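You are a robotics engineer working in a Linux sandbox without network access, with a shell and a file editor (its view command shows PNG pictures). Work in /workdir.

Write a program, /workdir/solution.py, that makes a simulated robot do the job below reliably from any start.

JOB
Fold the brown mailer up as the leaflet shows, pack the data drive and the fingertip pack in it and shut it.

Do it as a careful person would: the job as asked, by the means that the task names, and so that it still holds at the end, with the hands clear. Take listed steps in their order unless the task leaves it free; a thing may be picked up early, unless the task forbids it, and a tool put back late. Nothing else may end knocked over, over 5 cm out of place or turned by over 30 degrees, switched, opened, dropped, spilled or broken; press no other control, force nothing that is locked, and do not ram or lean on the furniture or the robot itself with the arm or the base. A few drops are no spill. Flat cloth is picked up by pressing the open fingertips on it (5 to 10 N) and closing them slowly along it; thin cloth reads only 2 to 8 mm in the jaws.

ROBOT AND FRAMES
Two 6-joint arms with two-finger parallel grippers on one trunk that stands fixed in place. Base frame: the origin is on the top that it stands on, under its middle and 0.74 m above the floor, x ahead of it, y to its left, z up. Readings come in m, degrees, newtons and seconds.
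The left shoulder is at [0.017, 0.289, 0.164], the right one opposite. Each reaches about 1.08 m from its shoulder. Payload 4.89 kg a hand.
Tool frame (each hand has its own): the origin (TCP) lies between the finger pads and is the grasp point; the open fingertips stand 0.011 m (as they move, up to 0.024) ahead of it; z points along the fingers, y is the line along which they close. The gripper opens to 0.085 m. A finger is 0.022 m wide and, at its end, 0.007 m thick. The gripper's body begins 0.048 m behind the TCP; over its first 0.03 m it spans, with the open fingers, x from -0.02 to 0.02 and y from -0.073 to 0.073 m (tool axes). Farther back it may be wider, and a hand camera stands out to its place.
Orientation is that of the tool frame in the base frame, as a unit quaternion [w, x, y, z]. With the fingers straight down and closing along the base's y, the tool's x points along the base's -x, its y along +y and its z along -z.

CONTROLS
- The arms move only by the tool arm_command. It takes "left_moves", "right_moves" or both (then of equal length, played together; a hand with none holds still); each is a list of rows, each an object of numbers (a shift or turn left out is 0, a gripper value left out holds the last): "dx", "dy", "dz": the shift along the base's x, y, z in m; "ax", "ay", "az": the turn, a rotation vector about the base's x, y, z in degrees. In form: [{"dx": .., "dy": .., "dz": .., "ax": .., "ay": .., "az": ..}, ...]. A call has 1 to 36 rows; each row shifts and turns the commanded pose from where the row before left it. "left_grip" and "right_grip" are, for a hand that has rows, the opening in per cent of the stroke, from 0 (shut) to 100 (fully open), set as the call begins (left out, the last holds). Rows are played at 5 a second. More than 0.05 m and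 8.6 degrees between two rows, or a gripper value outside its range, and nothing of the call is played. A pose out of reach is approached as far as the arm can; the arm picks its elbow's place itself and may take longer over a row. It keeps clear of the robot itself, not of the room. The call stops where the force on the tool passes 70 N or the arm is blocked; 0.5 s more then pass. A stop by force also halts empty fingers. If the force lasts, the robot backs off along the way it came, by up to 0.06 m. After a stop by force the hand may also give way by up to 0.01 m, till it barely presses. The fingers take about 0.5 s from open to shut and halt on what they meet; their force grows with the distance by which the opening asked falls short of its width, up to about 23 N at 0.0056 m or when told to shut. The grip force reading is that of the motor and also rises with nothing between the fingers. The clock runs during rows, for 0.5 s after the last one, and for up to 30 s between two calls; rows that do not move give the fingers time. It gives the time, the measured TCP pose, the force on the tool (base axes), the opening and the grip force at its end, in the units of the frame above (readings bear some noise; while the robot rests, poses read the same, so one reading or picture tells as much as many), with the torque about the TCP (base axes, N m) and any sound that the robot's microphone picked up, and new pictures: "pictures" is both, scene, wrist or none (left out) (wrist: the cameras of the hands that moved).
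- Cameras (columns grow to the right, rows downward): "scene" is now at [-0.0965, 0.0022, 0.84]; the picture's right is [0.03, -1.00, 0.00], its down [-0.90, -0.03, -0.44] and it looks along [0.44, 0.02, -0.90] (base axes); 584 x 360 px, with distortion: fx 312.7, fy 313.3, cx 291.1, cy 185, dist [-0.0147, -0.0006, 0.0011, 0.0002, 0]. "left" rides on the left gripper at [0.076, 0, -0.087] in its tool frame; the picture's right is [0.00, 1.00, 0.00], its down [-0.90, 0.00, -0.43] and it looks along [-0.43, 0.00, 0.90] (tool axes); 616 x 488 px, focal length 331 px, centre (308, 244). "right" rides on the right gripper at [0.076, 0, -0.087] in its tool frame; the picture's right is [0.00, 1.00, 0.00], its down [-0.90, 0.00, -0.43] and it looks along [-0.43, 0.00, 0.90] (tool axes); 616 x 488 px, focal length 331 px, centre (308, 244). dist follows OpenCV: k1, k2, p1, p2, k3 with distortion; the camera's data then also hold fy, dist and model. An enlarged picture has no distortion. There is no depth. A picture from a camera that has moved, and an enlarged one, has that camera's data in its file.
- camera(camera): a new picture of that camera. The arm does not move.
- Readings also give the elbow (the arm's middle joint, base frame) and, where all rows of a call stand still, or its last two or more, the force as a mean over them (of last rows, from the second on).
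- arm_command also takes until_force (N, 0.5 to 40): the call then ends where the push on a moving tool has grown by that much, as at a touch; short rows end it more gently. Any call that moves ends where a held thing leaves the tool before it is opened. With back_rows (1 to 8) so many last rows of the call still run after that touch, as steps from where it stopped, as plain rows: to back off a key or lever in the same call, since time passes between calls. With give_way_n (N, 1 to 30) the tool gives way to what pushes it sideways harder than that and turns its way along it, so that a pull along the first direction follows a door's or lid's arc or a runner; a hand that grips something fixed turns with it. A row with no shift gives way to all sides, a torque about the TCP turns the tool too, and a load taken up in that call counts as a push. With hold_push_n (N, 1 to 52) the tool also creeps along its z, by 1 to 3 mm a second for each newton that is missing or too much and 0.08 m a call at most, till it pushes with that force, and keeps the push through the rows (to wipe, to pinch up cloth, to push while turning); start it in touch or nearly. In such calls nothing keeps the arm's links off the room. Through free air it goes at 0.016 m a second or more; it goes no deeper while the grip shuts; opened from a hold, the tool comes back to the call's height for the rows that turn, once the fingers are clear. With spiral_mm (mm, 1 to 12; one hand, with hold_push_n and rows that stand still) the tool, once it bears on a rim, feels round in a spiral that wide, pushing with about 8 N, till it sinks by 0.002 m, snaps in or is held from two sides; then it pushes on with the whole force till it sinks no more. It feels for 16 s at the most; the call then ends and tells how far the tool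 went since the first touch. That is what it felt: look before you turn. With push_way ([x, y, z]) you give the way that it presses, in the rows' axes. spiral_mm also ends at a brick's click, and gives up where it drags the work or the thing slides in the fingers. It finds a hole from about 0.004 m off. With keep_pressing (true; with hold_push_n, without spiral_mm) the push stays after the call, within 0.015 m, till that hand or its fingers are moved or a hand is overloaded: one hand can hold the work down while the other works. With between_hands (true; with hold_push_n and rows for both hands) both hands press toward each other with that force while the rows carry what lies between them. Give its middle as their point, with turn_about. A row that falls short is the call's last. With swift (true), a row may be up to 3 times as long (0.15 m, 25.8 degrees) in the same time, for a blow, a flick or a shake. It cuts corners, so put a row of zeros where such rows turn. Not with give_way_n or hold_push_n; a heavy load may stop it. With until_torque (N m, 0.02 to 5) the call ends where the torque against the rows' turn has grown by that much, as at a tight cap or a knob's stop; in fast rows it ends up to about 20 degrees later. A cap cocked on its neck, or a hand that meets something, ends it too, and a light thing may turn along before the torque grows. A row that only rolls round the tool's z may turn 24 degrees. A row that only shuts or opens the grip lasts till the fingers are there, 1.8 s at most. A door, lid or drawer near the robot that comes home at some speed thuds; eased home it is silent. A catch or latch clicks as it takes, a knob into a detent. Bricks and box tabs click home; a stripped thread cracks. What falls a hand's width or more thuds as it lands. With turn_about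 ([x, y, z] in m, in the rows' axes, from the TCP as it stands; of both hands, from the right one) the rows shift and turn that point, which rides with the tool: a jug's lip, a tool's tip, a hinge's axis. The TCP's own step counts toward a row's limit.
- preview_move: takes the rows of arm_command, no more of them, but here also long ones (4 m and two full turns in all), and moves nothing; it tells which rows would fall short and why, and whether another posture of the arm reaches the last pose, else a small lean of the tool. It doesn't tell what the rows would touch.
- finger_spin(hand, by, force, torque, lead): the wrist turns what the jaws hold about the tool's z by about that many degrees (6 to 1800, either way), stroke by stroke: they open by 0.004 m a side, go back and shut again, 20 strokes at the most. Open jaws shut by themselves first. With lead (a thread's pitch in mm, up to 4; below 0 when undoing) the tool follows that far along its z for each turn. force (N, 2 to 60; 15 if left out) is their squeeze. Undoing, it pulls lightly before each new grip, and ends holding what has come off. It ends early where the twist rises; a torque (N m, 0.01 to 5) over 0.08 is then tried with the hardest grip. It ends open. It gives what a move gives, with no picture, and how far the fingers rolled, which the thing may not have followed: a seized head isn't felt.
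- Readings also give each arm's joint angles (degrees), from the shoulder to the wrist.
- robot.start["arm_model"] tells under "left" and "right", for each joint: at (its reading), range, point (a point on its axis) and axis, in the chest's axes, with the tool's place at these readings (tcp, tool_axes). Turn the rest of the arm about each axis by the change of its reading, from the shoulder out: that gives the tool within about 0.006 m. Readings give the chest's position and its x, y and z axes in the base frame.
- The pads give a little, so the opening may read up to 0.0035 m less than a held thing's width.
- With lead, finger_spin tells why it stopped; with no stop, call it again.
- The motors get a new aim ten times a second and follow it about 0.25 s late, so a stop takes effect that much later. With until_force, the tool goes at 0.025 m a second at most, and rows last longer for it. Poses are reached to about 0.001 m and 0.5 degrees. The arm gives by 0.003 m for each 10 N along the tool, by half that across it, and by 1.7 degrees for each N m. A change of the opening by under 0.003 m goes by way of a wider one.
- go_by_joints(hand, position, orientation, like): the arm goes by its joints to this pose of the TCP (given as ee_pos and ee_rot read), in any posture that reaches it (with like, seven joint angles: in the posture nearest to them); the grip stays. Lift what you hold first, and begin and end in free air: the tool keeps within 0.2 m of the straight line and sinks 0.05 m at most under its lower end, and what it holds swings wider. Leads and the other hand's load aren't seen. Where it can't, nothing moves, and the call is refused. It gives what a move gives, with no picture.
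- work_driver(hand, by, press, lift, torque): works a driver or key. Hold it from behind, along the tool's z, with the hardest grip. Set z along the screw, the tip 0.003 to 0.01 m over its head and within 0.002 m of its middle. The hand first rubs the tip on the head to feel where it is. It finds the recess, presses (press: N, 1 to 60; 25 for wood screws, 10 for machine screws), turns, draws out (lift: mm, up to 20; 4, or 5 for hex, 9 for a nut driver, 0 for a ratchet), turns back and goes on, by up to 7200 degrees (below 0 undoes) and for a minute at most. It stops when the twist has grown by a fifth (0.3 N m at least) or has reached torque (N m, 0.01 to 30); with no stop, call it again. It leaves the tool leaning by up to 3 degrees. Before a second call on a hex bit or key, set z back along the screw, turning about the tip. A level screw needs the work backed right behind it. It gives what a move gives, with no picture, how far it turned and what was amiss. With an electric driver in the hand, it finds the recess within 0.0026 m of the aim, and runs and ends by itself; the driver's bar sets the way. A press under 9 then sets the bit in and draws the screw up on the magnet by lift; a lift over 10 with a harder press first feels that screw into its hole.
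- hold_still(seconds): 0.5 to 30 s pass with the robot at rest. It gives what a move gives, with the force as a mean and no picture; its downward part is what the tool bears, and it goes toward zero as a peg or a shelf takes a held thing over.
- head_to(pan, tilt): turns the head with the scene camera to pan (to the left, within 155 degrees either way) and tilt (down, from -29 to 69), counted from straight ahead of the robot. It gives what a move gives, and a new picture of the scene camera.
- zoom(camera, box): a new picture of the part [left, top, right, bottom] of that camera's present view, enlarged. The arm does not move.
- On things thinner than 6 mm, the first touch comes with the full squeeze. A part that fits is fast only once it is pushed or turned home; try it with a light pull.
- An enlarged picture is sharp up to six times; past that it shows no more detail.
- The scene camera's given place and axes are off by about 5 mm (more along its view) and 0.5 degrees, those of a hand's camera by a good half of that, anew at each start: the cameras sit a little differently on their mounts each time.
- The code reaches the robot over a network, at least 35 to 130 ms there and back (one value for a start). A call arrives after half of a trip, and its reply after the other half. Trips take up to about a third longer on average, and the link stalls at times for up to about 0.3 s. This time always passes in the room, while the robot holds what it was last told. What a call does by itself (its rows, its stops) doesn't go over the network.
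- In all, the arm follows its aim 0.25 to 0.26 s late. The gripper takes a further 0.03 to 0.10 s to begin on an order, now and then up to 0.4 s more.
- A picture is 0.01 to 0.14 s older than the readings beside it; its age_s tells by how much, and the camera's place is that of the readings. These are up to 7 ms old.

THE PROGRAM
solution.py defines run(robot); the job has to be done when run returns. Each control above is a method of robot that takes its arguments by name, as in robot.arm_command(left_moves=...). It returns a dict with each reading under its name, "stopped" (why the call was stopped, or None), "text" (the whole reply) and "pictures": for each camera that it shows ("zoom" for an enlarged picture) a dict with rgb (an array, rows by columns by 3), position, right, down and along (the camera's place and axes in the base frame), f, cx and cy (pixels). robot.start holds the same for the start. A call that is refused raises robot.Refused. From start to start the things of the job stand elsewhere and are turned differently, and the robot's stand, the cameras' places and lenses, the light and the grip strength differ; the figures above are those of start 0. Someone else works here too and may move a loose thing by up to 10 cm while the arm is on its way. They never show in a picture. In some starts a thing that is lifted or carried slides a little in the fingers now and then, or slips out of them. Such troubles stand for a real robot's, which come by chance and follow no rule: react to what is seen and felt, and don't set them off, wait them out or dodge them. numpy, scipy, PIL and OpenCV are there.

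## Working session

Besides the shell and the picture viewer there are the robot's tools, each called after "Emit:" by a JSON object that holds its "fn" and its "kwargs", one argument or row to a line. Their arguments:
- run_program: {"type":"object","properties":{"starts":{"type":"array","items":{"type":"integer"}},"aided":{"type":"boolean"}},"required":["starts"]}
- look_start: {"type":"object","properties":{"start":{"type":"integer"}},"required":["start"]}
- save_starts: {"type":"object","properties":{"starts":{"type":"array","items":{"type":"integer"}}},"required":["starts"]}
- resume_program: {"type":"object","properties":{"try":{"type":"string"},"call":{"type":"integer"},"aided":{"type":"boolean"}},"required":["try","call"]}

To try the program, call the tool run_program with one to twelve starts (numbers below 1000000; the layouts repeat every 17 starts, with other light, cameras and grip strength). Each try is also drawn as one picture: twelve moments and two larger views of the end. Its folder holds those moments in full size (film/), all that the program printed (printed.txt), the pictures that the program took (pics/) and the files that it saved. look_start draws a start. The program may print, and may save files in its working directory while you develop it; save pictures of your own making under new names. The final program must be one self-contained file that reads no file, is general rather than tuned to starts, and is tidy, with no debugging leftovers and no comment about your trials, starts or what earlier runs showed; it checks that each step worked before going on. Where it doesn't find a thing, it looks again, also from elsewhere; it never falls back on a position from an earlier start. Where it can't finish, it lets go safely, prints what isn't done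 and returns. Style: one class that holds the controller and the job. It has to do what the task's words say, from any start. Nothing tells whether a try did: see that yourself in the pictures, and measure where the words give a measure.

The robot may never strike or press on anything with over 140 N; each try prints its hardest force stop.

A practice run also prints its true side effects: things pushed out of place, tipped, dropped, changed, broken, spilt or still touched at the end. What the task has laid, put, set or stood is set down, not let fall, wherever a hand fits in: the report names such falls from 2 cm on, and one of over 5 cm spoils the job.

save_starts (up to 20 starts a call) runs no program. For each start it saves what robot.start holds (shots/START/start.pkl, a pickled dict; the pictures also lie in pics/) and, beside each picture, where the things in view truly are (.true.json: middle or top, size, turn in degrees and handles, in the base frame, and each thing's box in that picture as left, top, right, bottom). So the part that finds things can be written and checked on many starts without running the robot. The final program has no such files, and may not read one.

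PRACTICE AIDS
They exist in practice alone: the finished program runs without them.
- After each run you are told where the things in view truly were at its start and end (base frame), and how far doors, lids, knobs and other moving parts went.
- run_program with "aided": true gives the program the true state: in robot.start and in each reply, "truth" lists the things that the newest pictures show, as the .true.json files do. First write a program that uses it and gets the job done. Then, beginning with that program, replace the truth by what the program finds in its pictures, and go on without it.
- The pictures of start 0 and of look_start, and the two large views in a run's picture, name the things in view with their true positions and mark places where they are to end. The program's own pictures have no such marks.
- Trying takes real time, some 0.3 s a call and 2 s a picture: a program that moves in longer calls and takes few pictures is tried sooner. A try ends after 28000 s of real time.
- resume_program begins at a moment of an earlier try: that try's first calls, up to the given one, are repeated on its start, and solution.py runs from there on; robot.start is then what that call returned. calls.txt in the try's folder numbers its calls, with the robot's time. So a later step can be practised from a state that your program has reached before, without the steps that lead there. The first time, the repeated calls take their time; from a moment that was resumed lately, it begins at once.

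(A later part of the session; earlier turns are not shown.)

```bash
cd /workdir; cat src/40_poses.py src/dev.py; cat src/20_pictures.py
```

```text
# ---------------------------------------------------------------- hand poses on the mailer (box frame)

def with_wall(pose, end, angle):
    """A pose given on the flat end wall, when that wall stands at angle."""
    return hinged(pose, vec(end * END_CREASE, 0, CARD / 2), ry(-end * angle))


def corner_finger(hand, side, room, z, lean):
    """A shut finger in the corner between an ear and a side flap, leant over the card so as not to ride up on it."""
    end = -hand * side
    return touching((end * (75 + room), hand * (EAR_END + 11 + room), z), UP, leaning(hand, -10 * end, -lean))


def ear_pinch(end, side, angle, away=0):
    c, s = cs(58 if end == BACK else 40)
    pose = vec(end * (END_CREASE + 46), side * 154, CARD / 2), pointing((-c * end, -s * side, 0), (s * end, -c * side, 0))
    return with_wall(withdrawn(pose, away), end, angle)


def back_wall_push(side, angle, away=0):
    point, turn = with_wall((vec(-END_CREASE - 50, side * 40, -away), Rot.identity()), BACK, angle)
    c, s = cs(np.interp(angle, [68, 135], [58, 0]))
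    return touching(point, turn.apply(-UP), rz(-side * 25) * pointing((s, 0, -c), (-1, 0, 0)))


def front_wall_pinch(hand, angle, away=0):
    pose = vec(END_CREASE + 46 + away, hand * 62, CARD / 2), pointing((-1, 0, 0), (0, hand, 0))
    return with_wall(pose, FRONT, angle)


def from_side(side, inward, forward=0):
    """Fingers tilted from straight down toward the box's middle; the wrist leans to the front."""
    (ci, si), (cf, sf) = cs(inward), cs(forward)
    return pointing((-sf, -side * si * cf, -ci * cf), (1, 0, 0))


def ear_push(end, side, angle, wall, away=0):
    if end == BACK:
        tool = from_side(side, np.interp(angle, [40, 130], [55, 15]), np.interp(angle, [15, 75], [0, 27]))
    else:
        tool = from_side(side, np.interp(angle, [0, 100], [25, 20]), np.interp(angle, [90, 150], [0, -2]))
    c, s = cs(angle)
    normal = vec(0, side * s, -c)
    flat = vec(end * (END_CREASE + 32), side * (EAR_CREASE + 42 * c), CARD / 2 + 42 * s) + normal * (CARD / 2 + away)
    point, turn = with_wall((flat, Rot.identity()), end, wall)
    return touching(point, turn.apply(normal), tool)


def side_wall_push(side, angle, away=0):
    c, s = cs(angle)
    normal = vec(0, side * s, -c)
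    point = vec(30, side * (SIDE_CREASE + 40 * c), CARD / 2 + 40 * s) + normal * (CARD / 2 + away)
    return touching(point, normal, from_side(side, np.interp(angle, [0, 60], [100, 90])))


def side_roll(side, bend, gap):
    """Open fingertips astride the upright outer wall and the inner wall, which is bent over by bend."""
    def way(angle):
        return vec(*cs(angle))
    crease = vec(SIDE_CREASE, CARD / 2 + WALL)
    outer = crease + CARD / 2 * way(0)
    inner = crease + WALL_TOP * way(90 + bend / 2) + CARD / 2 * way(bend)
    depth = min((gap - np.linalg.norm(inner - outer)) / (2 * cs(bend / 2)[0]), 52) if bend < 170 else 48
    v, z = (outer - depth * way(90) + inner + depth * way(90 + bend)) / 2
    tool = from_side(side, 90 - bend / 2, np.interp(bend, [40, 130], [0, 20]))
    return with_tip_at((np.interp(bend, [40, 130], [15, 0]), side * v, z), tool, gap)


def tuck_pinch(hand, depth=66, lid=0, tuck=0):
    """A pinch from above on the tuck flap of the upright lid, carried along by the two creases."""
    pose = with_tip_at((-END_CREASE, hand * 55, CARD / 2 + WALL + LID + TUCK - depth), pointing(-UP, (0, hand, 0)))
    pose = hinged(pose, vec(-END_CREASE, 0, CARD / 2 + WALL + LID), ry(tuck))
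    return hinged(pose, vec(-END_CREASE, 0, CARD / 2 + WALL), ry(lid))


def wing_push(side, angle, away=0):
    c, s = cs(angle)
    normal = vec(-c, side * s, 0)
    point = vec(-END_CREASE + 42 * s, side * (WING_CREASE + 42 * c), 145) + normal * (CARD / 2 + away)
    return touching(point, normal, leaning(side, np.interp(angle, [15, 115], [0, 34]), np.interp(angle, [30, 130], [0, 15])))


def tipped(angle):
    """The upward direction tipped toward the front wall."""
    c, s = cs(angle)
    return vec(s, 0, c)


def tuck_push(hand, lid, tuck, gap, away=0):
    """The front finger on the outside of the tuck flap, where it both bends the flap and brings the lid down."""
    tool = pointing(-tipped(np.interp(lid, [6, 33, 55], [0, 26, 32])), (0, hand, 0))
    normal = tipped(lid + tuck - 90)
    point = vec(-67, 0, CARD / 2 + WALL) + LID * tipped(lid) + 32 * tipped(lid + tuck) + normal * (CARD / 2 + away)
    front = np.sign(tool.apply((0, 1, 0))[0])
    tip = tool.apply([(0, front * (gap / 2 + thick), tip_reach(gap)) for thick in (0, 7)])
    return point - tip.mean(0) - normal * ((tip - tip.mean(0)) @ normal).min(), tool


def lid_press(hand, lid, gap):
    """The rear finger of the same hand on top of the lid."""
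    tool = pointing(-tipped(32), (0, hand, 0))
    rear = -np.sign(tool.apply((0, 1, 0))[0])
    point = vec(-66, 0, CARD / 2 + WALL) + 100 * tipped(lid) + CARD / 2 * tipped(lid - 90)
    return point - tool.apply((0, rear * gap / 2, tip_reach(gap))), tool


def item_grasp(place, z, lean, spin, offset=0):
    """Jaws across a thing at place (x, y, yaw), wrist leant along its length, lowest fingertip corner at z."""
    point = vec(*place[:2], z) + rz(place[2]).apply((offset, 0, 0))
    return touching(point, UP, rz(place[2]) * ry(lean) * rz(spin) * DOWN, 50)


def to_base(place, pose):
    turn = rz(place[2])
    return vec(*place[:2], 0) + turn.apply(pose[0]), turn * pose[1]


def to_box(place, pose):
    turn = rz(-place[2])
    return turn.apply(pose[0] - vec(*place[:2], 0)), turn * pose[1]




# ================= dev only
import pickle, sys, time
np.set_printoptions(precision=0, suppress=True, linewidth=200)
SHORT = {'front wall': ('wall', 1), 'back wall': ('wall', -1), 'lid': 'lid', 'tuck flap': 'tuck'}
for _n, _s in (('right', 1), ('left', -1)):
    SHORT.update({_n + ' front ear': ('ear', 1, _s), _n + ' back ear': ('ear', -1, _s), _n + ' outer wall': ('outer', _s),
                  _n + ' wall top': ('top', _s), _n + ' inner wall': ('inner', _s), _n + ' lid wing': ('wing', _s)})
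def nm(k):
    if isinstance(k, str): return k
    if k[0] == 'wall': return 'FW' if k[1] > 0 else 'BW'
    if k[0] == 'ear': return ('f' if k[1] > 0 else 'b') + 'e' + '+-'[k[2] < 0]
    return k[0][0].upper() + '+-'[k[1] < 0]
class Spy:
    def __init__(s, robot): s.r = robot; s.start = robot.start; s.Refused = robot.Refused; s.T = {}; s.new = {}; s.n = 0; s.t = 0; s.note(robot.start)
    def note(s, r):
        tr = r.get('truth') or []
        if isinstance(tr, dict): tr = tr['things']
        for t in tr:
            n = t['name'].replace('brown mailer ', '').replace('brown ', ''); s.T[n] = t; s.new[n] = t
        s.t = r.get('time', s.t)
    def __getattr__(s, name):
        def f(**k):
            r = getattr(s.r, name)(**k); s.n += 1; s.note(r); return r
        return f
class Dev(MailerJob):
    FORCE = 16
    def __init__(s, robot): super().__init__(Spy(robot)); s.logs = []; s.views = []; s.states = {}
    def where(s):
        f = sys._getframe(2); o = []
        while f:
            if f.f_code.co_name not in ('play', 'follow', 'sweep', 'reach', 'reach_both', 'swing_both', 'swing_to', 'shift', 'withdraw', 'grip', 'wait', 'travel', '<lambda>', 'attempt', 'run', 'call', 'look', '<module>'): o.append(f'{f.f_code.co_name}:{f.f_lineno}')
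            f = f.f_back
        return o[0] if o else ''
    def say(s, *a): print(f'#{s.robot.n} {s.robot.t:.0f}s', *a)
    def call(s, control, **k):
        super().call(control, **k); r = s.reply
        std = ('time', 'left_', 'right_', 'chest', 'head pan', 'left joints allow', 'right joints allow', 'camera', 'picture')
        ex = ' | '.join(l for l in r['text'].split('\n') if l and not l.startswith(std)) if control != 'head_to' else ''
        F = {h: s.force(h) for h in HAND}
        if control == 'arm_command' and max(np.linalg.norm(f) for f in F.values()) > s.FORCE or (ex and 'hold' not in control) or 'heard' in ex:
            s.say('f', s.where(), *[f"{HAND[h][0]}{rz(-s.place[2]).apply(F[h])} g{s.opening(h):.0f}" for h in HAND if np.linalg.norm(F[h]) > 4], ex[:150])
    def play(s, *a, **k):
        r = super().play(*a, **k)
        s.states[s.robot.n] = pickle.dumps({n: v for n, v in vars(s).items() if n in ('aim', 'gap', 'white', 'camera_error', 'edge', 'place', 'fold', 'seen', 'first_side', 'items', 'packed')})
        return r
    def make_view(s, camera, picture):
        v = super().make_view(camera, picture); s.views.append(v); return v
    def true_place(s):
        t = s.robot.T.get('mailer')
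        return vec(t['centre'][0] * 1000, t['centre'][1] * 1000, t['yaw'] - 90) if t else np.full(3, np.nan)
    def fit_mailer(s, views, place):
        r = super().fit_mailer(views, place); s.share = r[2]; return r
    def keep(s, kind, **k):
        s.logs.append(dict(kind=kind, call=s.robot.n, truth=dict(s.robot.new), views=[{n: (np.clip(x * 180, 0, 255).astype(np.uint8) if n == 'rgb' else x.astype(np.uint8) if n == 'clear' else x) for n, x in v.items() if n not in ('brown', 'blue', 'dark', 'bright')} for v in s.views[-3:]], **k))
    def look(s, hands=(), doubts=()):
        s.robot.new = {}; s.views = []; before = s.place, dict(s.fold)
        try: return super().look(hands, doubts)
        finally:
            e = s.place - s.true_place(); e[2] = wrap(e[2]); T = {SHORT[n]: t['now'] for n, t in s.robot.new.items() if n in SHORT}
            s.last = getattr(s, 'last', {})
            o = ' '.join(f"{nm(k)}{a:.0f}" + (f"/{s.seen[k]:.0f}" if k in s.seen and abs(s.seen[k] - a) > 6 else '') for k, a in T.items() if abs(a - s.last.get(k, 0)) > 2.5 or (k in s.seen and abs(s.seen[k] - a) > 12))
            s.last.update(T)
            s.say('L', s.where(), s.place, 'moved', s.place - before[0], 'err', e, f'q{s.share:.2f}', o, *[f'{nm(k)}->{v}' for k, v in s.fold.items() if v != before[1].get(k)])
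            s.keep('look', before=before, after=(s.place, dict(s.fold), dict(s.seen)), doubts=doubts, where=s.where())
    def spot_item(s, name, views, near=None, least=0.7):
        r = super().spot_item(name, views, near, least); t = s.robot.T.get(name)
        tp = vec(t['centre'][0] * 1000, t['centre'][1] * 1000, t['yaw']) if t else np.full(3, np.nan)
        e = s.items.get(name, np.zeros(3)) - tp; e[2] = wrap(e[2], 180)
        s.say('I', s.where(), name[:4], r, 'true', tp, 'err', e, 'tilt', t and t['tilt'], 'z', t and t['centre'][2]); s.views = list(views); s.keep('item', name=name, near=near, where=s.where()); s.views = []
        return r
    def survey(s):
        super().survey(); s.say('survey', s.place, 'err', np.round(s.place - s.true_place(), 1).tolist(), 'edge', s.edge)
    def plan_turn(s):
        r = super().plan_turn(); s.say('turn', r); return r
    def transfer(s, name, plan):
        s.say('transfer', name[:4], plan['hand'], plan['grasp'], plan['turn'], plan['goal']); super().transfer(name, plan)
    def save(s):
        pickle.dump(s.logs, open('looks.pkl', 'wb')); pickle.dump((s.states, {n: v for n, v in (s.scene or {}).items() if n in ('camera', 'position', 'axes', 'focal', 'centre', 'dist')}), open('states.pkl', 'wb'))
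    def restore(s, state, scene):
        vars(s).update(pickle.loads(state)); s.scene = dict(scene, rgb=np.zeros((360, 584, 3)))
def run(robot):
    job = Dev(robot); t = time.process_time()
    try: job.run()
    finally:
        job.say('end cpu', round(time.process_time() - t)); job.save(); robot.head_to(pan=150, tilt=0)
# ---------------------------------------------------------------- pictures
# A view is a dict: camera, position, axes (right, down, along as columns), focal, centre, dist,
# rgb (the table is white at 1) and clear (0 where the robot is in the way).

def corrected(view, error):
    """The view with its camera shifted (mm) and turned (degrees) in its own axes."""
    turn = cv2.Rodrigues(np.radians(error[3:]))[0]
    return dict(view, position=view['position'] + view['axes'] @ error[:3], axes=view['axes'] @ turn)


def project(view, points):
    """Pixels of points, and the size of a pixel at each of them."""
    local = (points - view['position']) @ view['axes']
    depth = np.maximum(local[..., 2], 20)
    x, y = np.clip(local[..., 0] / depth, -3, 3), np.clip(local[..., 1] / depth, -3, 3)
    k1, k2, p1, p2, k3 = view['dist']
    r2 = np.minimum(x * x + y * y, 3)
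    radial = 1 + r2 * (k1 + r2 * (k2 + r2 * k3))
    bent = np.stack([x * radial + 2 * p1 * x * y + p2 * (r2 + 2 * x * x),
                     y * radial + p1 * (r2 + 2 * y * y) + 2 * p2 * x * y], -1)
    return bent * view['focal'] + view['centre'], depth / view['focal'][0]


def sample(image, pixels, outside=0.):
    """The image's values at rows of pixels."""
    return cv2.remap(image, pixels.astype(np.float32), None, cv2.INTER_LINEAR,
                     borderMode=cv2.BORDER_CONSTANT, borderValue=outside)


def clear_of(view, spheres):
    """An image that is 0 where the spheres are seen, else 1."""
    clear = np.ones(view['rgb'].shape[:2], np.float32)
    spheres = spheres[(spheres[:, :3] - view['position']) @ view['axes'][:, 2] > spheres[:, 3] + 20]
    for (x, y), size, radius in zip(*project(view, spheres[:, :3]), spheres[:, 3]):
        cv2.circle(clear, (int(x), int(y)), int((radius + 3) / size), 0, -1)
    return clear


def colour_maps(view, colour):
    """Two images: how surely (-1 to 1) a pixel has the colour, and a level that steps at its edges."""
    if colour not in view:
        rgb = cv2.GaussianBlur(view['rgb'], (0, 0), 0.7)
        red, green, blue = cv2.split(rgb)
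        total = red + green + blue + 0.05
        if colour == 'brown':
            level = red - blue
            sure = np.minimum(level / total - 0.075, (green - blue) / total - 0.035) / 0.035
        elif colour == 'blue':
            level = -red
            sure = ((blue - red) / total - 0.2) / 0.1
        elif colour == 'dark':
            level = -np.maximum(red, blue)
            bright = cv2.blur(cv2.dilate(cv2.blur(np.maximum(red, blue), (5, 5)), np.ones((61, 61))), (21, 21))
            sure = (0.6 + level / np.maximum(bright, 0.5)) / 0.08
        else:
            level = red
            sure = (red - 0.5) / 0.1
        view[colour] = np.clip(sure, -1, 1) * view['clear'], level
    return view[colour]


def silhouette(view, plates):
    mask = np.zeros(view['rgb'].shape[:2], np.uint8)
    for plate in plates.values():
        pixels = project(view, plate_corners(plate))[0]
        cv2.fillConvexPoly(mask, cv2.convexHull(np.round(pixels * 16).astype(np.int32)), 1, shift=4)
    return mask.astype(np.float32)


def outline_points(view, plates, spacing=4):
    """Points on the plates' outline in a view: their plates' names, their places on them, outward normals."""
    mask = silhouette(view, plates)
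    found = {}
    for name, (turn, offset, outline, thickness) in plates.items():
        local, edge = [], []
        for a, b in zip(outline, np.roll(outline, -1, 0)):
            count = int(np.linalg.norm(b - a) / spacing) + 1
            local += [(*(a + (b - a) * (i + 0.5) / count), 0) for i in range(count)]
            edge += [(*(b - a) / np.linalg.norm(b - a), 0)] * count
        low, edge = np.array(local), np.array(edge)
        high = low + thickness * UP
        at_low, at_high, ahead, middle = (project(view, p @ turn.T + offset)[0] for p in (
            low, high, low + edge, (low + high).mean(0) / 2))
        normal = (ahead - at_low) @ np.array([[0., -1], [1, 0]])
        normal /= np.linalg.norm(normal, axis=1, keepdims=True) + 1e-9
        normal *= np.sign((((at_low + at_high) / 2 - middle) * normal).sum(1))[:, None]
        upper = (((at_high - at_low) * normal).sum(1) > 0)[:, None]
        pixels = np.where(upper, at_high, at_low)
        free = sample(mask, pixels[:, None] + normal[:, None] * vec(2.5, 5)[:, None], 1).max(1) < 0.5
        if free.any():
            found[name] = np.where(upper, high, low)[free], normal[free]
    return found


def match_edges(view, plates, colour, reach):
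    """Pair the plates' outline with the nearest edges of the colour, at most reach mm away.

    Gives the pairs (plate, points on it, normals, pixels) and how many outline points there were.
    """
    sure, level = colour_maps(view, colour)
    pairs, total = [], 0
    for name, (local, normal) in outline_points(view, plates).items():
        pixels, scale = project(view, local @ plates[name][0].T + plates[name][1])
        half = int(2 * max(reach / scale.mean(), 2))
        steps = np.arange(-half - 6, half + 7) / 2
        line = pixels[:, None] + normal[:, None] * steps[:, None]
        is_in, value = sample(sure, line, np.nan), sample(level, line, np.nan)
        middle = np.arange(6, len(steps) - 6)
        step = sum(value[:, middle - k] - value[:, middle + k] for k in (1, 2, 3))
        real = (is_in[:, middle - 6] > 0) & (is_in[:, middle + 6] < 0)
        step = np.nan_to_num(np.where(real, step, 0))
        best = (step * (1 - 0.4 * np.abs(steps[middle]) / steps[middle[-1]])).argmax(1)
        rows = np.flatnonzero((best > 0) & (best < len(middle) - 1))
        before, peak, after = (step[rows, best[rows] + k] for k in (-1, 0, 1))
        good = (before > 0) & (after > 0)
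        shift = np.clip(0.5 * (before - after) / np.minimum(before - 2 * peak + after, -1e-6), -1, 1)
        rows, distance = rows[good], (steps[middle[best[rows]]] + shift / 2)[good]
        total += (np.abs(is_in[:, [half, half + 12]]) > 0).all(1).sum()
        if len(rows):
            pairs.append((name, local[rows], normal[rows], pixels[rows] + normal[rows] * distance[:, None]))
    return pairs, total


def edge_errors(view, plates, pairs):
    errors = [np.zeros(0)]
    for name, local, normal, target in pairs:
        pixels, scale = project(view, local @ plates[name][0].T + plates[name][1])
        errors.append(((pixels - target) * normal).sum(1) * scale)
    return np.concatenate(errors)


def fit_outline(model, guess, spread, colour, reaches):
    """Fit the parameters of model, which gives (views, plates), to the colour's edges.

    Gives the parameters and the share of the outline that then lies on an edge.
    """
    guess, spread = np.array(guess, float), np.array(spread, float)
    values = guess.copy()
    for reach in reaches:
        views, plates = model(values)
        matches = [match_edges(view, plates, colour, reach) for view in views]

        def errors(trial):
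            views, plates = model(trial)
            return np.concatenate([edge_errors(view, plates, pairs) for view, (pairs, _) in zip(views, matches)])

        def softened(trial):
            error, soft = errors(trial), max(reach / 4, 0.7)
            return np.r_[np.sign(error) * np.sqrt(np.log1p((error / soft) ** 2)) * soft / 2, (trial - guess) / spread]

        values = least_squares(softened, values, x_scale=spread, max_nfev=6).x
    return values, (np.abs(errors(values)) < 2).sum() / max(sum(total for _, total in matches), 1)


def overlap(views, plates, colour):
    """Area (square cm) of the plates' silhouette that has the colour, less the area that has not."""
    middle = np.mean([plate[1] for plate in plates.values()], 0)
    return sum((silhouette(view, plates) * colour_maps(view, colour)[0]).sum() * project(view, middle)[1] ** 2
               for view in views) / 100


def search_place(views, probes, xs, ys, yaws):
    """The place (x, y, yaw) where one of the views best shows the probes' colours, and that score.

    A probe is (colour, 1 to have it or -1 not to, points relative to the place). The score, -1 to 1, is
    midway between the probes' mean and the worst of them; what lies outside a picture counts nothing.
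    """
    def scores(view, grid, yaw, share=slice(None)):
        each = [sign * sample(colour_maps(view, colour)[0],
                              project(view, grid[:, None] + rz(yaw).apply(points[share]))[0]).mean(1)
                for colour, sign, points in probes]
        return (np.mean(each, 0) + np.min(each, 0)) / 2

    grid = np.array([(x, y, 0) for x in xs for y in ys], float)
    best = None, -np.inf
    for view in views:
        rough = sum(scores(view, grid, yaw, slice(i % 7, None, 7)) for i, yaw in enumerate(yaws[::len(yaws) // 9]))
        likely = grid[np.argsort(-rough)[:400]]
        for yaw in yaws:
            score = scores(view, likely, yaw)
            if score.max() > best[1]:
                best = vec(*likely[score.argmax(), :2], yaw), score.max()
    return best


def ring(length, width, z):
    """Points round a rectangle."""
    corners = np.array(rectangle(-length / 2, length / 2, -width / 2, width / 2))
    return np.array([(*(a + (b - a) * f), z) for a, b in zip(corners, np.roll(corners, -1, 0))
                     for f in np.arange(8) / 8])


def item_probes(name):
    (length, width, height), colour, _ = ITEMS[name]
    around = ring(length + 30, width + 30, height / 2)
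    probes = [(colour, 1, ring(length - 9, width - 9, height)), (colour, -1, around), ('bright', 1, around)]
    if colour == 'dark':
        probes.append(('bright', 1, ring(30, 22, height)))
    return probes


def mailer_probes(view, place, fold):
    """Points that are card, and points just outside the outline as this view sees it."""
    plates = mailer_plates(place, fold)
    inside, outside = [], []
    for name, (local, normal) in outline_points(view, plates, spacing=15).items():
        points = local @ plates[name][0].T + plates[name][1]
        outward = 10 * normal @ view['axes'][:, :2].T
        inside.append(points - outward)
        outside.append(points + outward)
    return [('brown', sign, rz(-place[2]).apply(np.vstack(points) - vec(*place[:2], 0)))
            for sign, points in ((1, inside), (-1, outside))]


def table_edge(view):
    """The x of the table's front edge."""
    xs, ys = np.arange(250., 600), np.arange(-450., 450, 10)
    pixels = project(view, np.array([[(x, y, 0) for x in xs] for y in ys]))[0]
    level = sample(colour_maps(view, 'bright')[1], pixels, np.nan)
    drop = np.nan_to_num(level[:, :-4] - level[:, 4:])
    return xs[np.clip(drop, 0, None).sum(0).argmax()] + 2
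```

```bash
cd /workdir; cut -c1-230 runs/036_start0/printed.txt | tail -n 60 | head -n 42
```

```text
#52 131s L fold_end_walls:1249 [356.  40.  85.] moved [-9. 10. -5.] err [-1. -1. -0.] q0.94 be--13 FW74 BW84
#55 135s L hold_front_wall:1272 [356.  40.  85.] moved [ 0.  0. -0.] err [-1. -1. -0.] q0.93 be+-13
#60 143s L close_side:1345 [354.  -1.  50.] moved [-1. -1.  0.] err [-0. -1.  0.] q0.87 FW89 BW80
#74 189s L close_side:1350 [351.  -3.  50.] moved [-2. -2. -1.] err [-3. -3. -0.] q0.76 fe-89 be-81/89 BW74/81
#75 189s L close_side:1350 [351.  -2.  50.] moved [0. 1. 0.] err [-3. -2. -0.] q0.73 
#94 241s f roll_side:1315 stopped in row 3 (right hand): the held thing left the tool; the commanded pose is now the measured one
#100 251s f roll_side:1319 heard: click, click
#102 252s L side_locked:1334 [354.  -2.  50.] moved [3. 1. 0.] err [-1. -2.  0.] q0.94 T-80/88 I-99/92 O-90 be-90 BW86
#104 257s f seat_tabs:1328 r[-4. -0. 20.] g0 
#108 260s L side_locked:1334 [354.  -1.  50.] moved [0. 0. 0.] err [-1. -1.  0.] q0.93 T-94/88
#117 281s L close_side:1368 [357. -31.   0.] moved [ 2. -1.  0.] err [-1. -1.  0.] q0.90 I-85/92
#120 287s L hold_front_wall:1272 [357. -31.   0.] moved [-0.  1.  0.] err [-1. -1.  0.] q0.91 
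#125 296s L close_side:1345 [358.  -0. -50.] moved [ 3. -0.  0.] err [-0. -1.  0.] q0.89 
#138 341s L close_side:1350 [358.  -0. -50.] moved [ 0.  0. -0.] err [-0. -1.  0.] q0.97 fe+91 be+85
#139 341s L close_side:1350 [358.  -0. -50.] moved [ 0. -0.  0.] err [-0. -1.  0.] q0.97 
#149 367s f roll_side:1315 stopped in row 4 (left hand): the held thing left the tool; the commanded pose is now the measured one
#158 380s L side_locked:1334 [357.  -0. -49.] moved [-1.  0.  0.] err [-0. -1.  1.] q0.96 T+80/88 I+99/92 O+90 be+90
#159 382s f seat_tabs:1327 heard: click, click
#160 385s f seat_tabs:1328 l[-2. -6. 19.] g0 
#164 388s L side_locked:1334 [357.  -0. -50.] moved [ 0. -0. -0.] err [-0. -1.  0.] q0.97 T+93
#173 410s L close_side:1368 [285.  -2.  -0.] moved [-0. -2. -0.] err [-1. -2. -0.] q0.92 I+86
#176 410s L pack:1121 [285.  -2.  -0.] moved [ 0. -0.  0.] err [-1. -2. -0.] q0.92 
#177 410s I find_item:986 data True true [ 298. -397.   86.] err [-1. -3.  0.] tilt 0 z 0.008
#177 410s transfer data -1 (30, 180, 0) 180 [281. -37.  -0.]
#182 423s I transfer:1049 data True true [ 298. -397.   86.] err [ 2.  2. -0.] tilt 0 z 0.008
While packing the data drive: the data drive is not in the jaws
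#191 439s L pack:1121 [285.  -2.  -0.] moved [-0. -0.  0.] err [-1. -2. -0.] q0.92 
#195 452s I look_inside:1112 data False true [ 263. -447.   86.] err [37. 52. -0.] tilt 0 z 0.008
#196 452s I find_item:986 data False true [ 263. -447.   86.] err [37. 52. -0.] tilt 0 z 0.008
#199 458s I find_item:993 data True true [ 263. -447.   86.] err [-1. -2.  1.] tilt 0 z 0.008
#200 463s transfer data -1 (30, 180, 0) 0 [281. -37.  -0.]
#204 467s I transfer:1049 data True true [ 263. -447.   86.] err [-0. -3. -0.] tilt 0 z 0.008
#208 474s f transfer:1068 right hand out of reach, approached as far as the arm can: row 6 (row 6: the arm would meet the robot's body; short by 0.009 m and 0.0 degrees)
While packing the data drive: a pose is out of reach
#210 477s f clear_hands:865 right hand out of reach, approached as far as the arm can: row 1 (row 1: the arm would meet the robot's body; short by 0.013 m and 0.0 degrees)
#211 478s f clear_hands:867 right hand out of reach, approached as far as the arm can: row 1 (row 1: the arm would meet the robot's body; short by 0.03 m and 0.0 degrees)
While packing the data drive: a pose is out of reach
#217 483s L pack:1121 [285.  -2.  -0.] moved [ 0.  0. -0.] err [-1. -2. -0.] q0.92 
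#221 496s I look_inside:1112 data False true [ 262. -447.   85.] err [ 1. -3.  1.] tilt 0 z 0.008
#222 496s I find_item:986 data False true [ 262. -447.   85.] err [ 1. -3.  1.] tilt 0 z 0.008
#225 501s I find_item:993 data True true [ 262. -447.   85.] err [-1. -2.  1.] tilt 0 z 0.008
#226 507s transfer data -1 (35, 180, -8) 0 [281. -37.  -0.]
creep saturates: rest=0.595*max after ~8 s hold (130->77).
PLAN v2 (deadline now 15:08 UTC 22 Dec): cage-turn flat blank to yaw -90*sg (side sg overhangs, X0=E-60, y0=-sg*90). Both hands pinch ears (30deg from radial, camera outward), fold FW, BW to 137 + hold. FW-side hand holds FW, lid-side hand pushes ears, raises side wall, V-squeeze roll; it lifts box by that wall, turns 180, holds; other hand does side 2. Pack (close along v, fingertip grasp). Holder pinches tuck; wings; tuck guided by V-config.
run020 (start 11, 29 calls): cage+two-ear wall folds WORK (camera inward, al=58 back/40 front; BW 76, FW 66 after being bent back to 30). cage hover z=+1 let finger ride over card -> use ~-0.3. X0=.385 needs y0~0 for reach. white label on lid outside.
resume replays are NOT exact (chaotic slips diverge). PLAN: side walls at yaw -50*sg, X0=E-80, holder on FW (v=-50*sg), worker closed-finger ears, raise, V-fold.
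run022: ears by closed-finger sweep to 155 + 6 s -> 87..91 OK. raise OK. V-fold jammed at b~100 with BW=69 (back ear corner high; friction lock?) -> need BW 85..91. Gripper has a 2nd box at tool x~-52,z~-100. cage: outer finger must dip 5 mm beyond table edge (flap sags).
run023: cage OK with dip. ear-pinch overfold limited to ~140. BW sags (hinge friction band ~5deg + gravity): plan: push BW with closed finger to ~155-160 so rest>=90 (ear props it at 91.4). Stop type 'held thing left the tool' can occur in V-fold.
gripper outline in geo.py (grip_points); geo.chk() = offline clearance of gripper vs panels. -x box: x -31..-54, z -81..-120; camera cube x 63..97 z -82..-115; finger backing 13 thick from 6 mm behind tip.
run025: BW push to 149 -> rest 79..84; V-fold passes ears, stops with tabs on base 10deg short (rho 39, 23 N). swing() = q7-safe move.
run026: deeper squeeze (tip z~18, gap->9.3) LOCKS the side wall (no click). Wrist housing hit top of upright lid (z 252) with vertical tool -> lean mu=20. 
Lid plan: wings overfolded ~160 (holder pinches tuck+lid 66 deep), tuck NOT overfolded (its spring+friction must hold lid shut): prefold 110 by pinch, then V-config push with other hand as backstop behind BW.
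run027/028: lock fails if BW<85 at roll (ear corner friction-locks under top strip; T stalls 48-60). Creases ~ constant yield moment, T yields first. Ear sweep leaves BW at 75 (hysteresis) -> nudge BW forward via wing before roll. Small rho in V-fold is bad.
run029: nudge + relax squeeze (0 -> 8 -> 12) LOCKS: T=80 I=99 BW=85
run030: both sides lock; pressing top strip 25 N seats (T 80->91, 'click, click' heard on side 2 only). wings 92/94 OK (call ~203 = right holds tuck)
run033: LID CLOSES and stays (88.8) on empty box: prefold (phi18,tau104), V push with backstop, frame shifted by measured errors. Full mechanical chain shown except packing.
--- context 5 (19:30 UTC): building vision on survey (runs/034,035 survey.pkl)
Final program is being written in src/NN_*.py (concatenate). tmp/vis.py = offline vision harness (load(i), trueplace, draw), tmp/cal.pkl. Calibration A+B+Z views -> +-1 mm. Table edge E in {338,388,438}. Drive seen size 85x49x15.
```

```bash
cd /workdir; ls runs/036_start0 runs/036_start0/film; sed -n 200,212p runs/036_start0/calls.txt | cut -c1-200; cut -c1-230 runs/036_start11/printed.txt | head -n 24; cat fitprev.py | head -40; cat dry2.py
```

```text
runs/036_start0:
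calls.txt
film
film.png
looks.pkl
pics
printed.txt
solution.py
states.pkl

runs/036_start0/film:
00_0s.png
01_25s.png
02_50s.png
03_92s.png
04_120s.png
05_152s.png
06_189s.png
07_243s.png
08_305s.png
09_422s.png
10_523s.png
11_585s.png
200 463.4 s arm_command
201 464.3 s arm_command
202 467.0 s arm_command
203 467.2 s camera
204 467.3 s zoom
205 468.8 s arm_command
206 470.7 s arm_command
207 472.5 s arm_command
208 474.4 s arm_command
209 475.8 s arm_command
210 476.7 s arm_command
211 477.5 s arm_command
212 479.0 s arm_command
#9 11s I survey:961 data True true [ 241. -348.  160.] err [-0. -1. -0.] tilt 0 z 0.008
#9 11s I survey:961 fing True true [ 40. 245. 109.] err [-1.  0.  0.] tilt 0 z 0.01
#10 25s survey [170.  -2. -11.] err [-0.3, -0.6, -0.2] edge 338.0
#13 25s L fold_end_walls:1213 [169.  -2. -11.] moved [-0. -0.  0.] err [-1. -1. -0.] q0.91 
#13 25s turn (1, array([275., -90., -90.]), ['fingertip pack'])
#14 25s I find_item:986 fing True true [ 40. 245. 109.] err [-2.  0.  1.] tilt 0 z 0.01
#14 25s transfer fing 1 (25, 180, 0) 0 [276. 405.   0.]
#16 37s f transfer:1048 left hand out of reach, approached as far as the arm can: row 36 (row 36: the arm would meet the robot's body; short by 0.005 m and 2.0 degrees)
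While folding the front and back walls: a pose is out of reach
#22 48s L fold_end_walls:1213 [170.  -2. -11.] moved [0. 0. 0.] err [-0. -1. -0.] q0.91 
#22 48s turn (1, array([275., -90., -90.]), ['fingertip pack'])
#23 48s I find_item:986 fing True true [ 40. 245. 109.] err [-2.  0.  1.] tilt 0 z 0.01
#23 48s transfer fing 1 (25, 180, 0) 0 [276. 405.   0.]
#26 61s f transfer:1048 left hand out of reach, approached as far as the arm can: row 1 (row 1: the arm would meet the robot's body; short by 0.009 m and 3.0 degrees)
While folding the front and back walls: a pose is out of reach
#32 71s L fold_end_walls:1213 [169.  -2. -11.] moved [-0. -0.  0.] err [-1. -1. -0.] q0.91 
#32 71s turn (1, array([275., -90., -90.]), ['fingertip pack'])
#33 71s I find_item:986 fing True true [ 40. 245. 109.] err [-2.  0.  1.] tilt 0 z 0.01
#33 71s transfer fing 1 (25, 180, 0) 0 [276. 405.   0.]
#35 82s f transfer:1048 left hand out of reach, approached as far as the arm can: row 36 (row 36: the arm would meet the robot's body; short by 0.006 m and 2.0 degrees)
While folding the front and back walls: a pose is out of reach
#41 92s L fold_end_walls:1213 [170.  -2. -11.] moved [ 0.  0. -0.] err [-0. -1. -0.] q0.91 
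#41 92s turn (1, array([275., -90., -90.]), ['fingertip pack'])
#42 92s I find_item:986 fing True true [ 40. 245. 109.] err [-2.  0.  1.] tilt 0 z 0.01
import json,re,collections
from arm import *
D=json.load(open('runs/010_start10/prev.json'))
res=collections.defaultdict(list); okmin=collections.defaultdict(lambda:9)
for e in D:
    L=ik('left',A(e['l'][0])/1000,Rot.from_quat(e['l'][1]))[1]
    m=re.search(r'\(row (\d+): ([^;]*);',e['text'])
    k=int(m.group(1)) if m else 31
    def ev(i):
        r=ik('right',A(e['path'][i][0])/1000,Rot.from_quat(e['path'][i][1]))
        if r is None: return None
        q,c=r; return dict(q=q,other=between(c,L),own=own(c),mast=mast(c),fore=ownfore(c))
    for i in range(max(0,k-8),k-1):
        v=ev(i)
        if v:
            for n in ('other','own','mast','fore'): okmin[(n,)+v[n][1:]]=min(okmin[(n,)+v[n][1:]],v[n][0])
    if m and k>1:
        a,b=ev(k-2),ev(k-1)
        if a and b: res[m.group(2)].append((a,b))
f=lambda t:f"{t[0]*1000:.0f}"+'/'.join(t[1:])
for why,l in res.items():
    print(why,len(l))
    if 'other' in why: print('  ',', '.join(f"{a['other'][0]*1000:.0f}>{f(b['other'])}" for a,b in sorted(l,key=lambda x:x[1]['other'][1:])))
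    else:
        for a,b in l[:22]: print('  ',f(b['own']),f(b['mast']),f(b['fore']),b['q'].round())
print({'/'.join(k):round(v*1000) for k,v in okmin.items() if v<0.07})
"""kinematic dry run of src/*: python dry2.py LAYOUT... (env SIDE, V=1)"""
import glob,sys,os,pickle,time,traceback,json
for f in sorted(glob.glob('src/[1-6]*.py'))[:4]: exec(compile(open(f).read(),f,'exec'))
SRC=open('src/50_control.py').read()+open('src/60_job.py').read(); exec(compile(SRC,'job','exec')); LINES=SRC.split('\n')
import dry,arm,geo
np.set_printoptions(precision=0,suppress=True,linewidth=200)
L=[((298,-397,86),(193,295,-58)),((294,-283,77),(216,434,-118)),((295,-452,24),(318,262,113)),((236,-417,20),(130,278,111)),((60,-160,110),(237,571,-157)),((226,-377,58),(207,379,145)),((245,-449,-172),(162,283,-114)),((82,-269,-84),(288,357,-80)),((203,-366,-79),(166,289,148)),((257,-428,-24),(127,248,-178)),((251,-317,-144),(199,273,-169)),((241,-348,160),(40,245,109)),((153,-307,-16),(187,296,29)),((196,-360,-24),(233,412,-20)),((272,-331,65),(284,338,-145)),((227,-351,53),(200,316,-92)),((276,-390,60),(190,277,-52))]
EE=[438,438,438,338,438,388,388,388,388,438,388,338,438,388,388,438,388]
class Robot:
    class Refused(Exception): pass
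class Dry(MailerJob):
    def __init__(s,i,items=None,place=None):
        s.i=i; r=Robot(); r.start=pickle.load(open(f'shots/{i}/start.pkl','rb')); s.held=None; s.bad={}; s.rows=0; s.calls=0
        t=[t for t in json.load(open(f'shots/{i}/pics/000_scene.true.json'))['things'] if t['name']=='brown mailer'][0]
        s.P={h:MailerJob.measured(type('x',(),{'reply':r.start}),h) for h in HAND}; s.gap={1:85,-1:85}
        super().__init__(r); s.place=vec(t['centre'][0]*1000,t['centre'][1]*1000,t['yaw']-90) if place is None else place; s.edge=EE[i]; arm.EDGE[0]=EE[i]/1000
        s.items={n:vec(*p) for n,p in zip(ITEMS,items or L[i])}; s.notes=[]
    def measured(s,h): return s.P[h]
    def opening(s,h): return s.gap[h] or s.held or 2.6
    def force(s,h): return vec(0,0,0)
    def call(s,c,**k):
        s.reply=dict(text='',stopped=None); s.calls+=1
        if c=='hold_still': s.rows+=5*k['seconds']
        if c!='arm_command': return
        st=[f for f in traceback.extract_stack() if f.filename=='job' and f.name not in('play','follow','sweep','reach','reach_both','swing_both','swing_to','shift','withdraw','grip','let_go','travel','<lambda>','attempt','run')]
        where='/'.join(f'{f.name}:{f.lineno}' for f in st[-2:]); n=max(len(v) for a,v in k.items() if 'moves' in a); s.rows+=n+3
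        for i in range(n):
            for h in HAND:
                if HAND[h]+'_moves' in k:
                    w=k[HAND[h]+'_moves'][i]; d=vec(w['dx'],w['dy'],w['dz'])*1000; a=vec(w['ax'],w['ay'],w['az']); assert np.linalg.norm(d)<50 and np.linalg.norm(a)<8.6
                    s.P[h]=(s.P[h][0]+d,Rot.from_rotvec(np.radians(a))*s.P[h][1])
            if os.environ.get('FAST') or (i%2 and i<n-1): continue
            pr=dry.problems({HAND[h]:(s.P[h][0]/1000,s.P[h][1]) for h in HAND})
            if not any(x in where for x in ('carry','overfold_back_wall','fold:','push_on','crease_tuck')):
              pl={n:p for n,p in mailer_plates(s.place,s.fold).items() if plate_corners(p)[:,2].max()>10}
              for h in HAND:
                up,lo,bo,fi=arm_model(h,s.P[h],s.gap[h])[1]; sp=np.vstack([lo,bo])
                for nm,p in pl.items():
                    x=(plate_distance(p,sp[:,:3])-sp[:,3]).min()
                    if x<0: pr.append(f'{HAND[h]} hits {nm}'.replace("'",''))
            for h in HAND:
                if 'transfer' in where or 'lower' in where: break
                sp=s.spheres(h)[21:]
                for nm,p in s.items.items():
                    if nm not in s.packed and (plate_distance(item_plates(nm,p)[nm],sp[:,:3])-sp[:,3]).min()<3: pr.append(f'{HAND[h]} hits {nm}')
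            if pr: s.bad.setdefault(where,set()).update(pr)
    def view(s,c): pass
    def zoom(s,*a): pass
    def look(s,*a,**k): return 0
    def spot_item(s,*a): return True
    def survey(s):
        for v in ((380,150,22,0),(440,300,0,90)): s.swing_both({h:overview(h,*v) for h in HAND},gap=85)
        s.swing_both({h:parked(h) for h in HAND})
    def plan_turn(s):
        r=super().plan_turn(); s.notes.append(f'side {r[0]} y {r[1][1]:.0f} way {[n[0] for n in r[2]]}'); return r
    def transfer(s,name,plan):
        s.notes.append(f"{name[0]}:{HAND[plan['hand']][0].upper()}{plan['grasp']}t{plan['turn']}"+('' if abs(plan['aside'][0][1])==320 else f"aside{plan['aside'][0]}")+f"->{plan['goal']}"); s.held=50
        super().transfer(name,plan); s.held=None
    def attempt(s,t,step,n): return super().attempt(t,step,1)
if __name__=='__main__':
  for i in sys.argv[1:]:
    t0=time.time(); j=Dry(int(i)); p=j.place.copy()
    import io,contextlib
    with contextlib.redirect_stdout(io.StringIO()) as o: j.run()
    print(i,EE[int(i)],p,'; '.join(j.notes),f'{j.calls} calls {j.rows/5:.0f}s cpu {time.time()-t0:.0f}',o.getvalue().replace('The mailer is folded, packed and shut.','')[:150].strip())
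    for w,b in j.bad.items(): print('    ',w,sorted(b))
```

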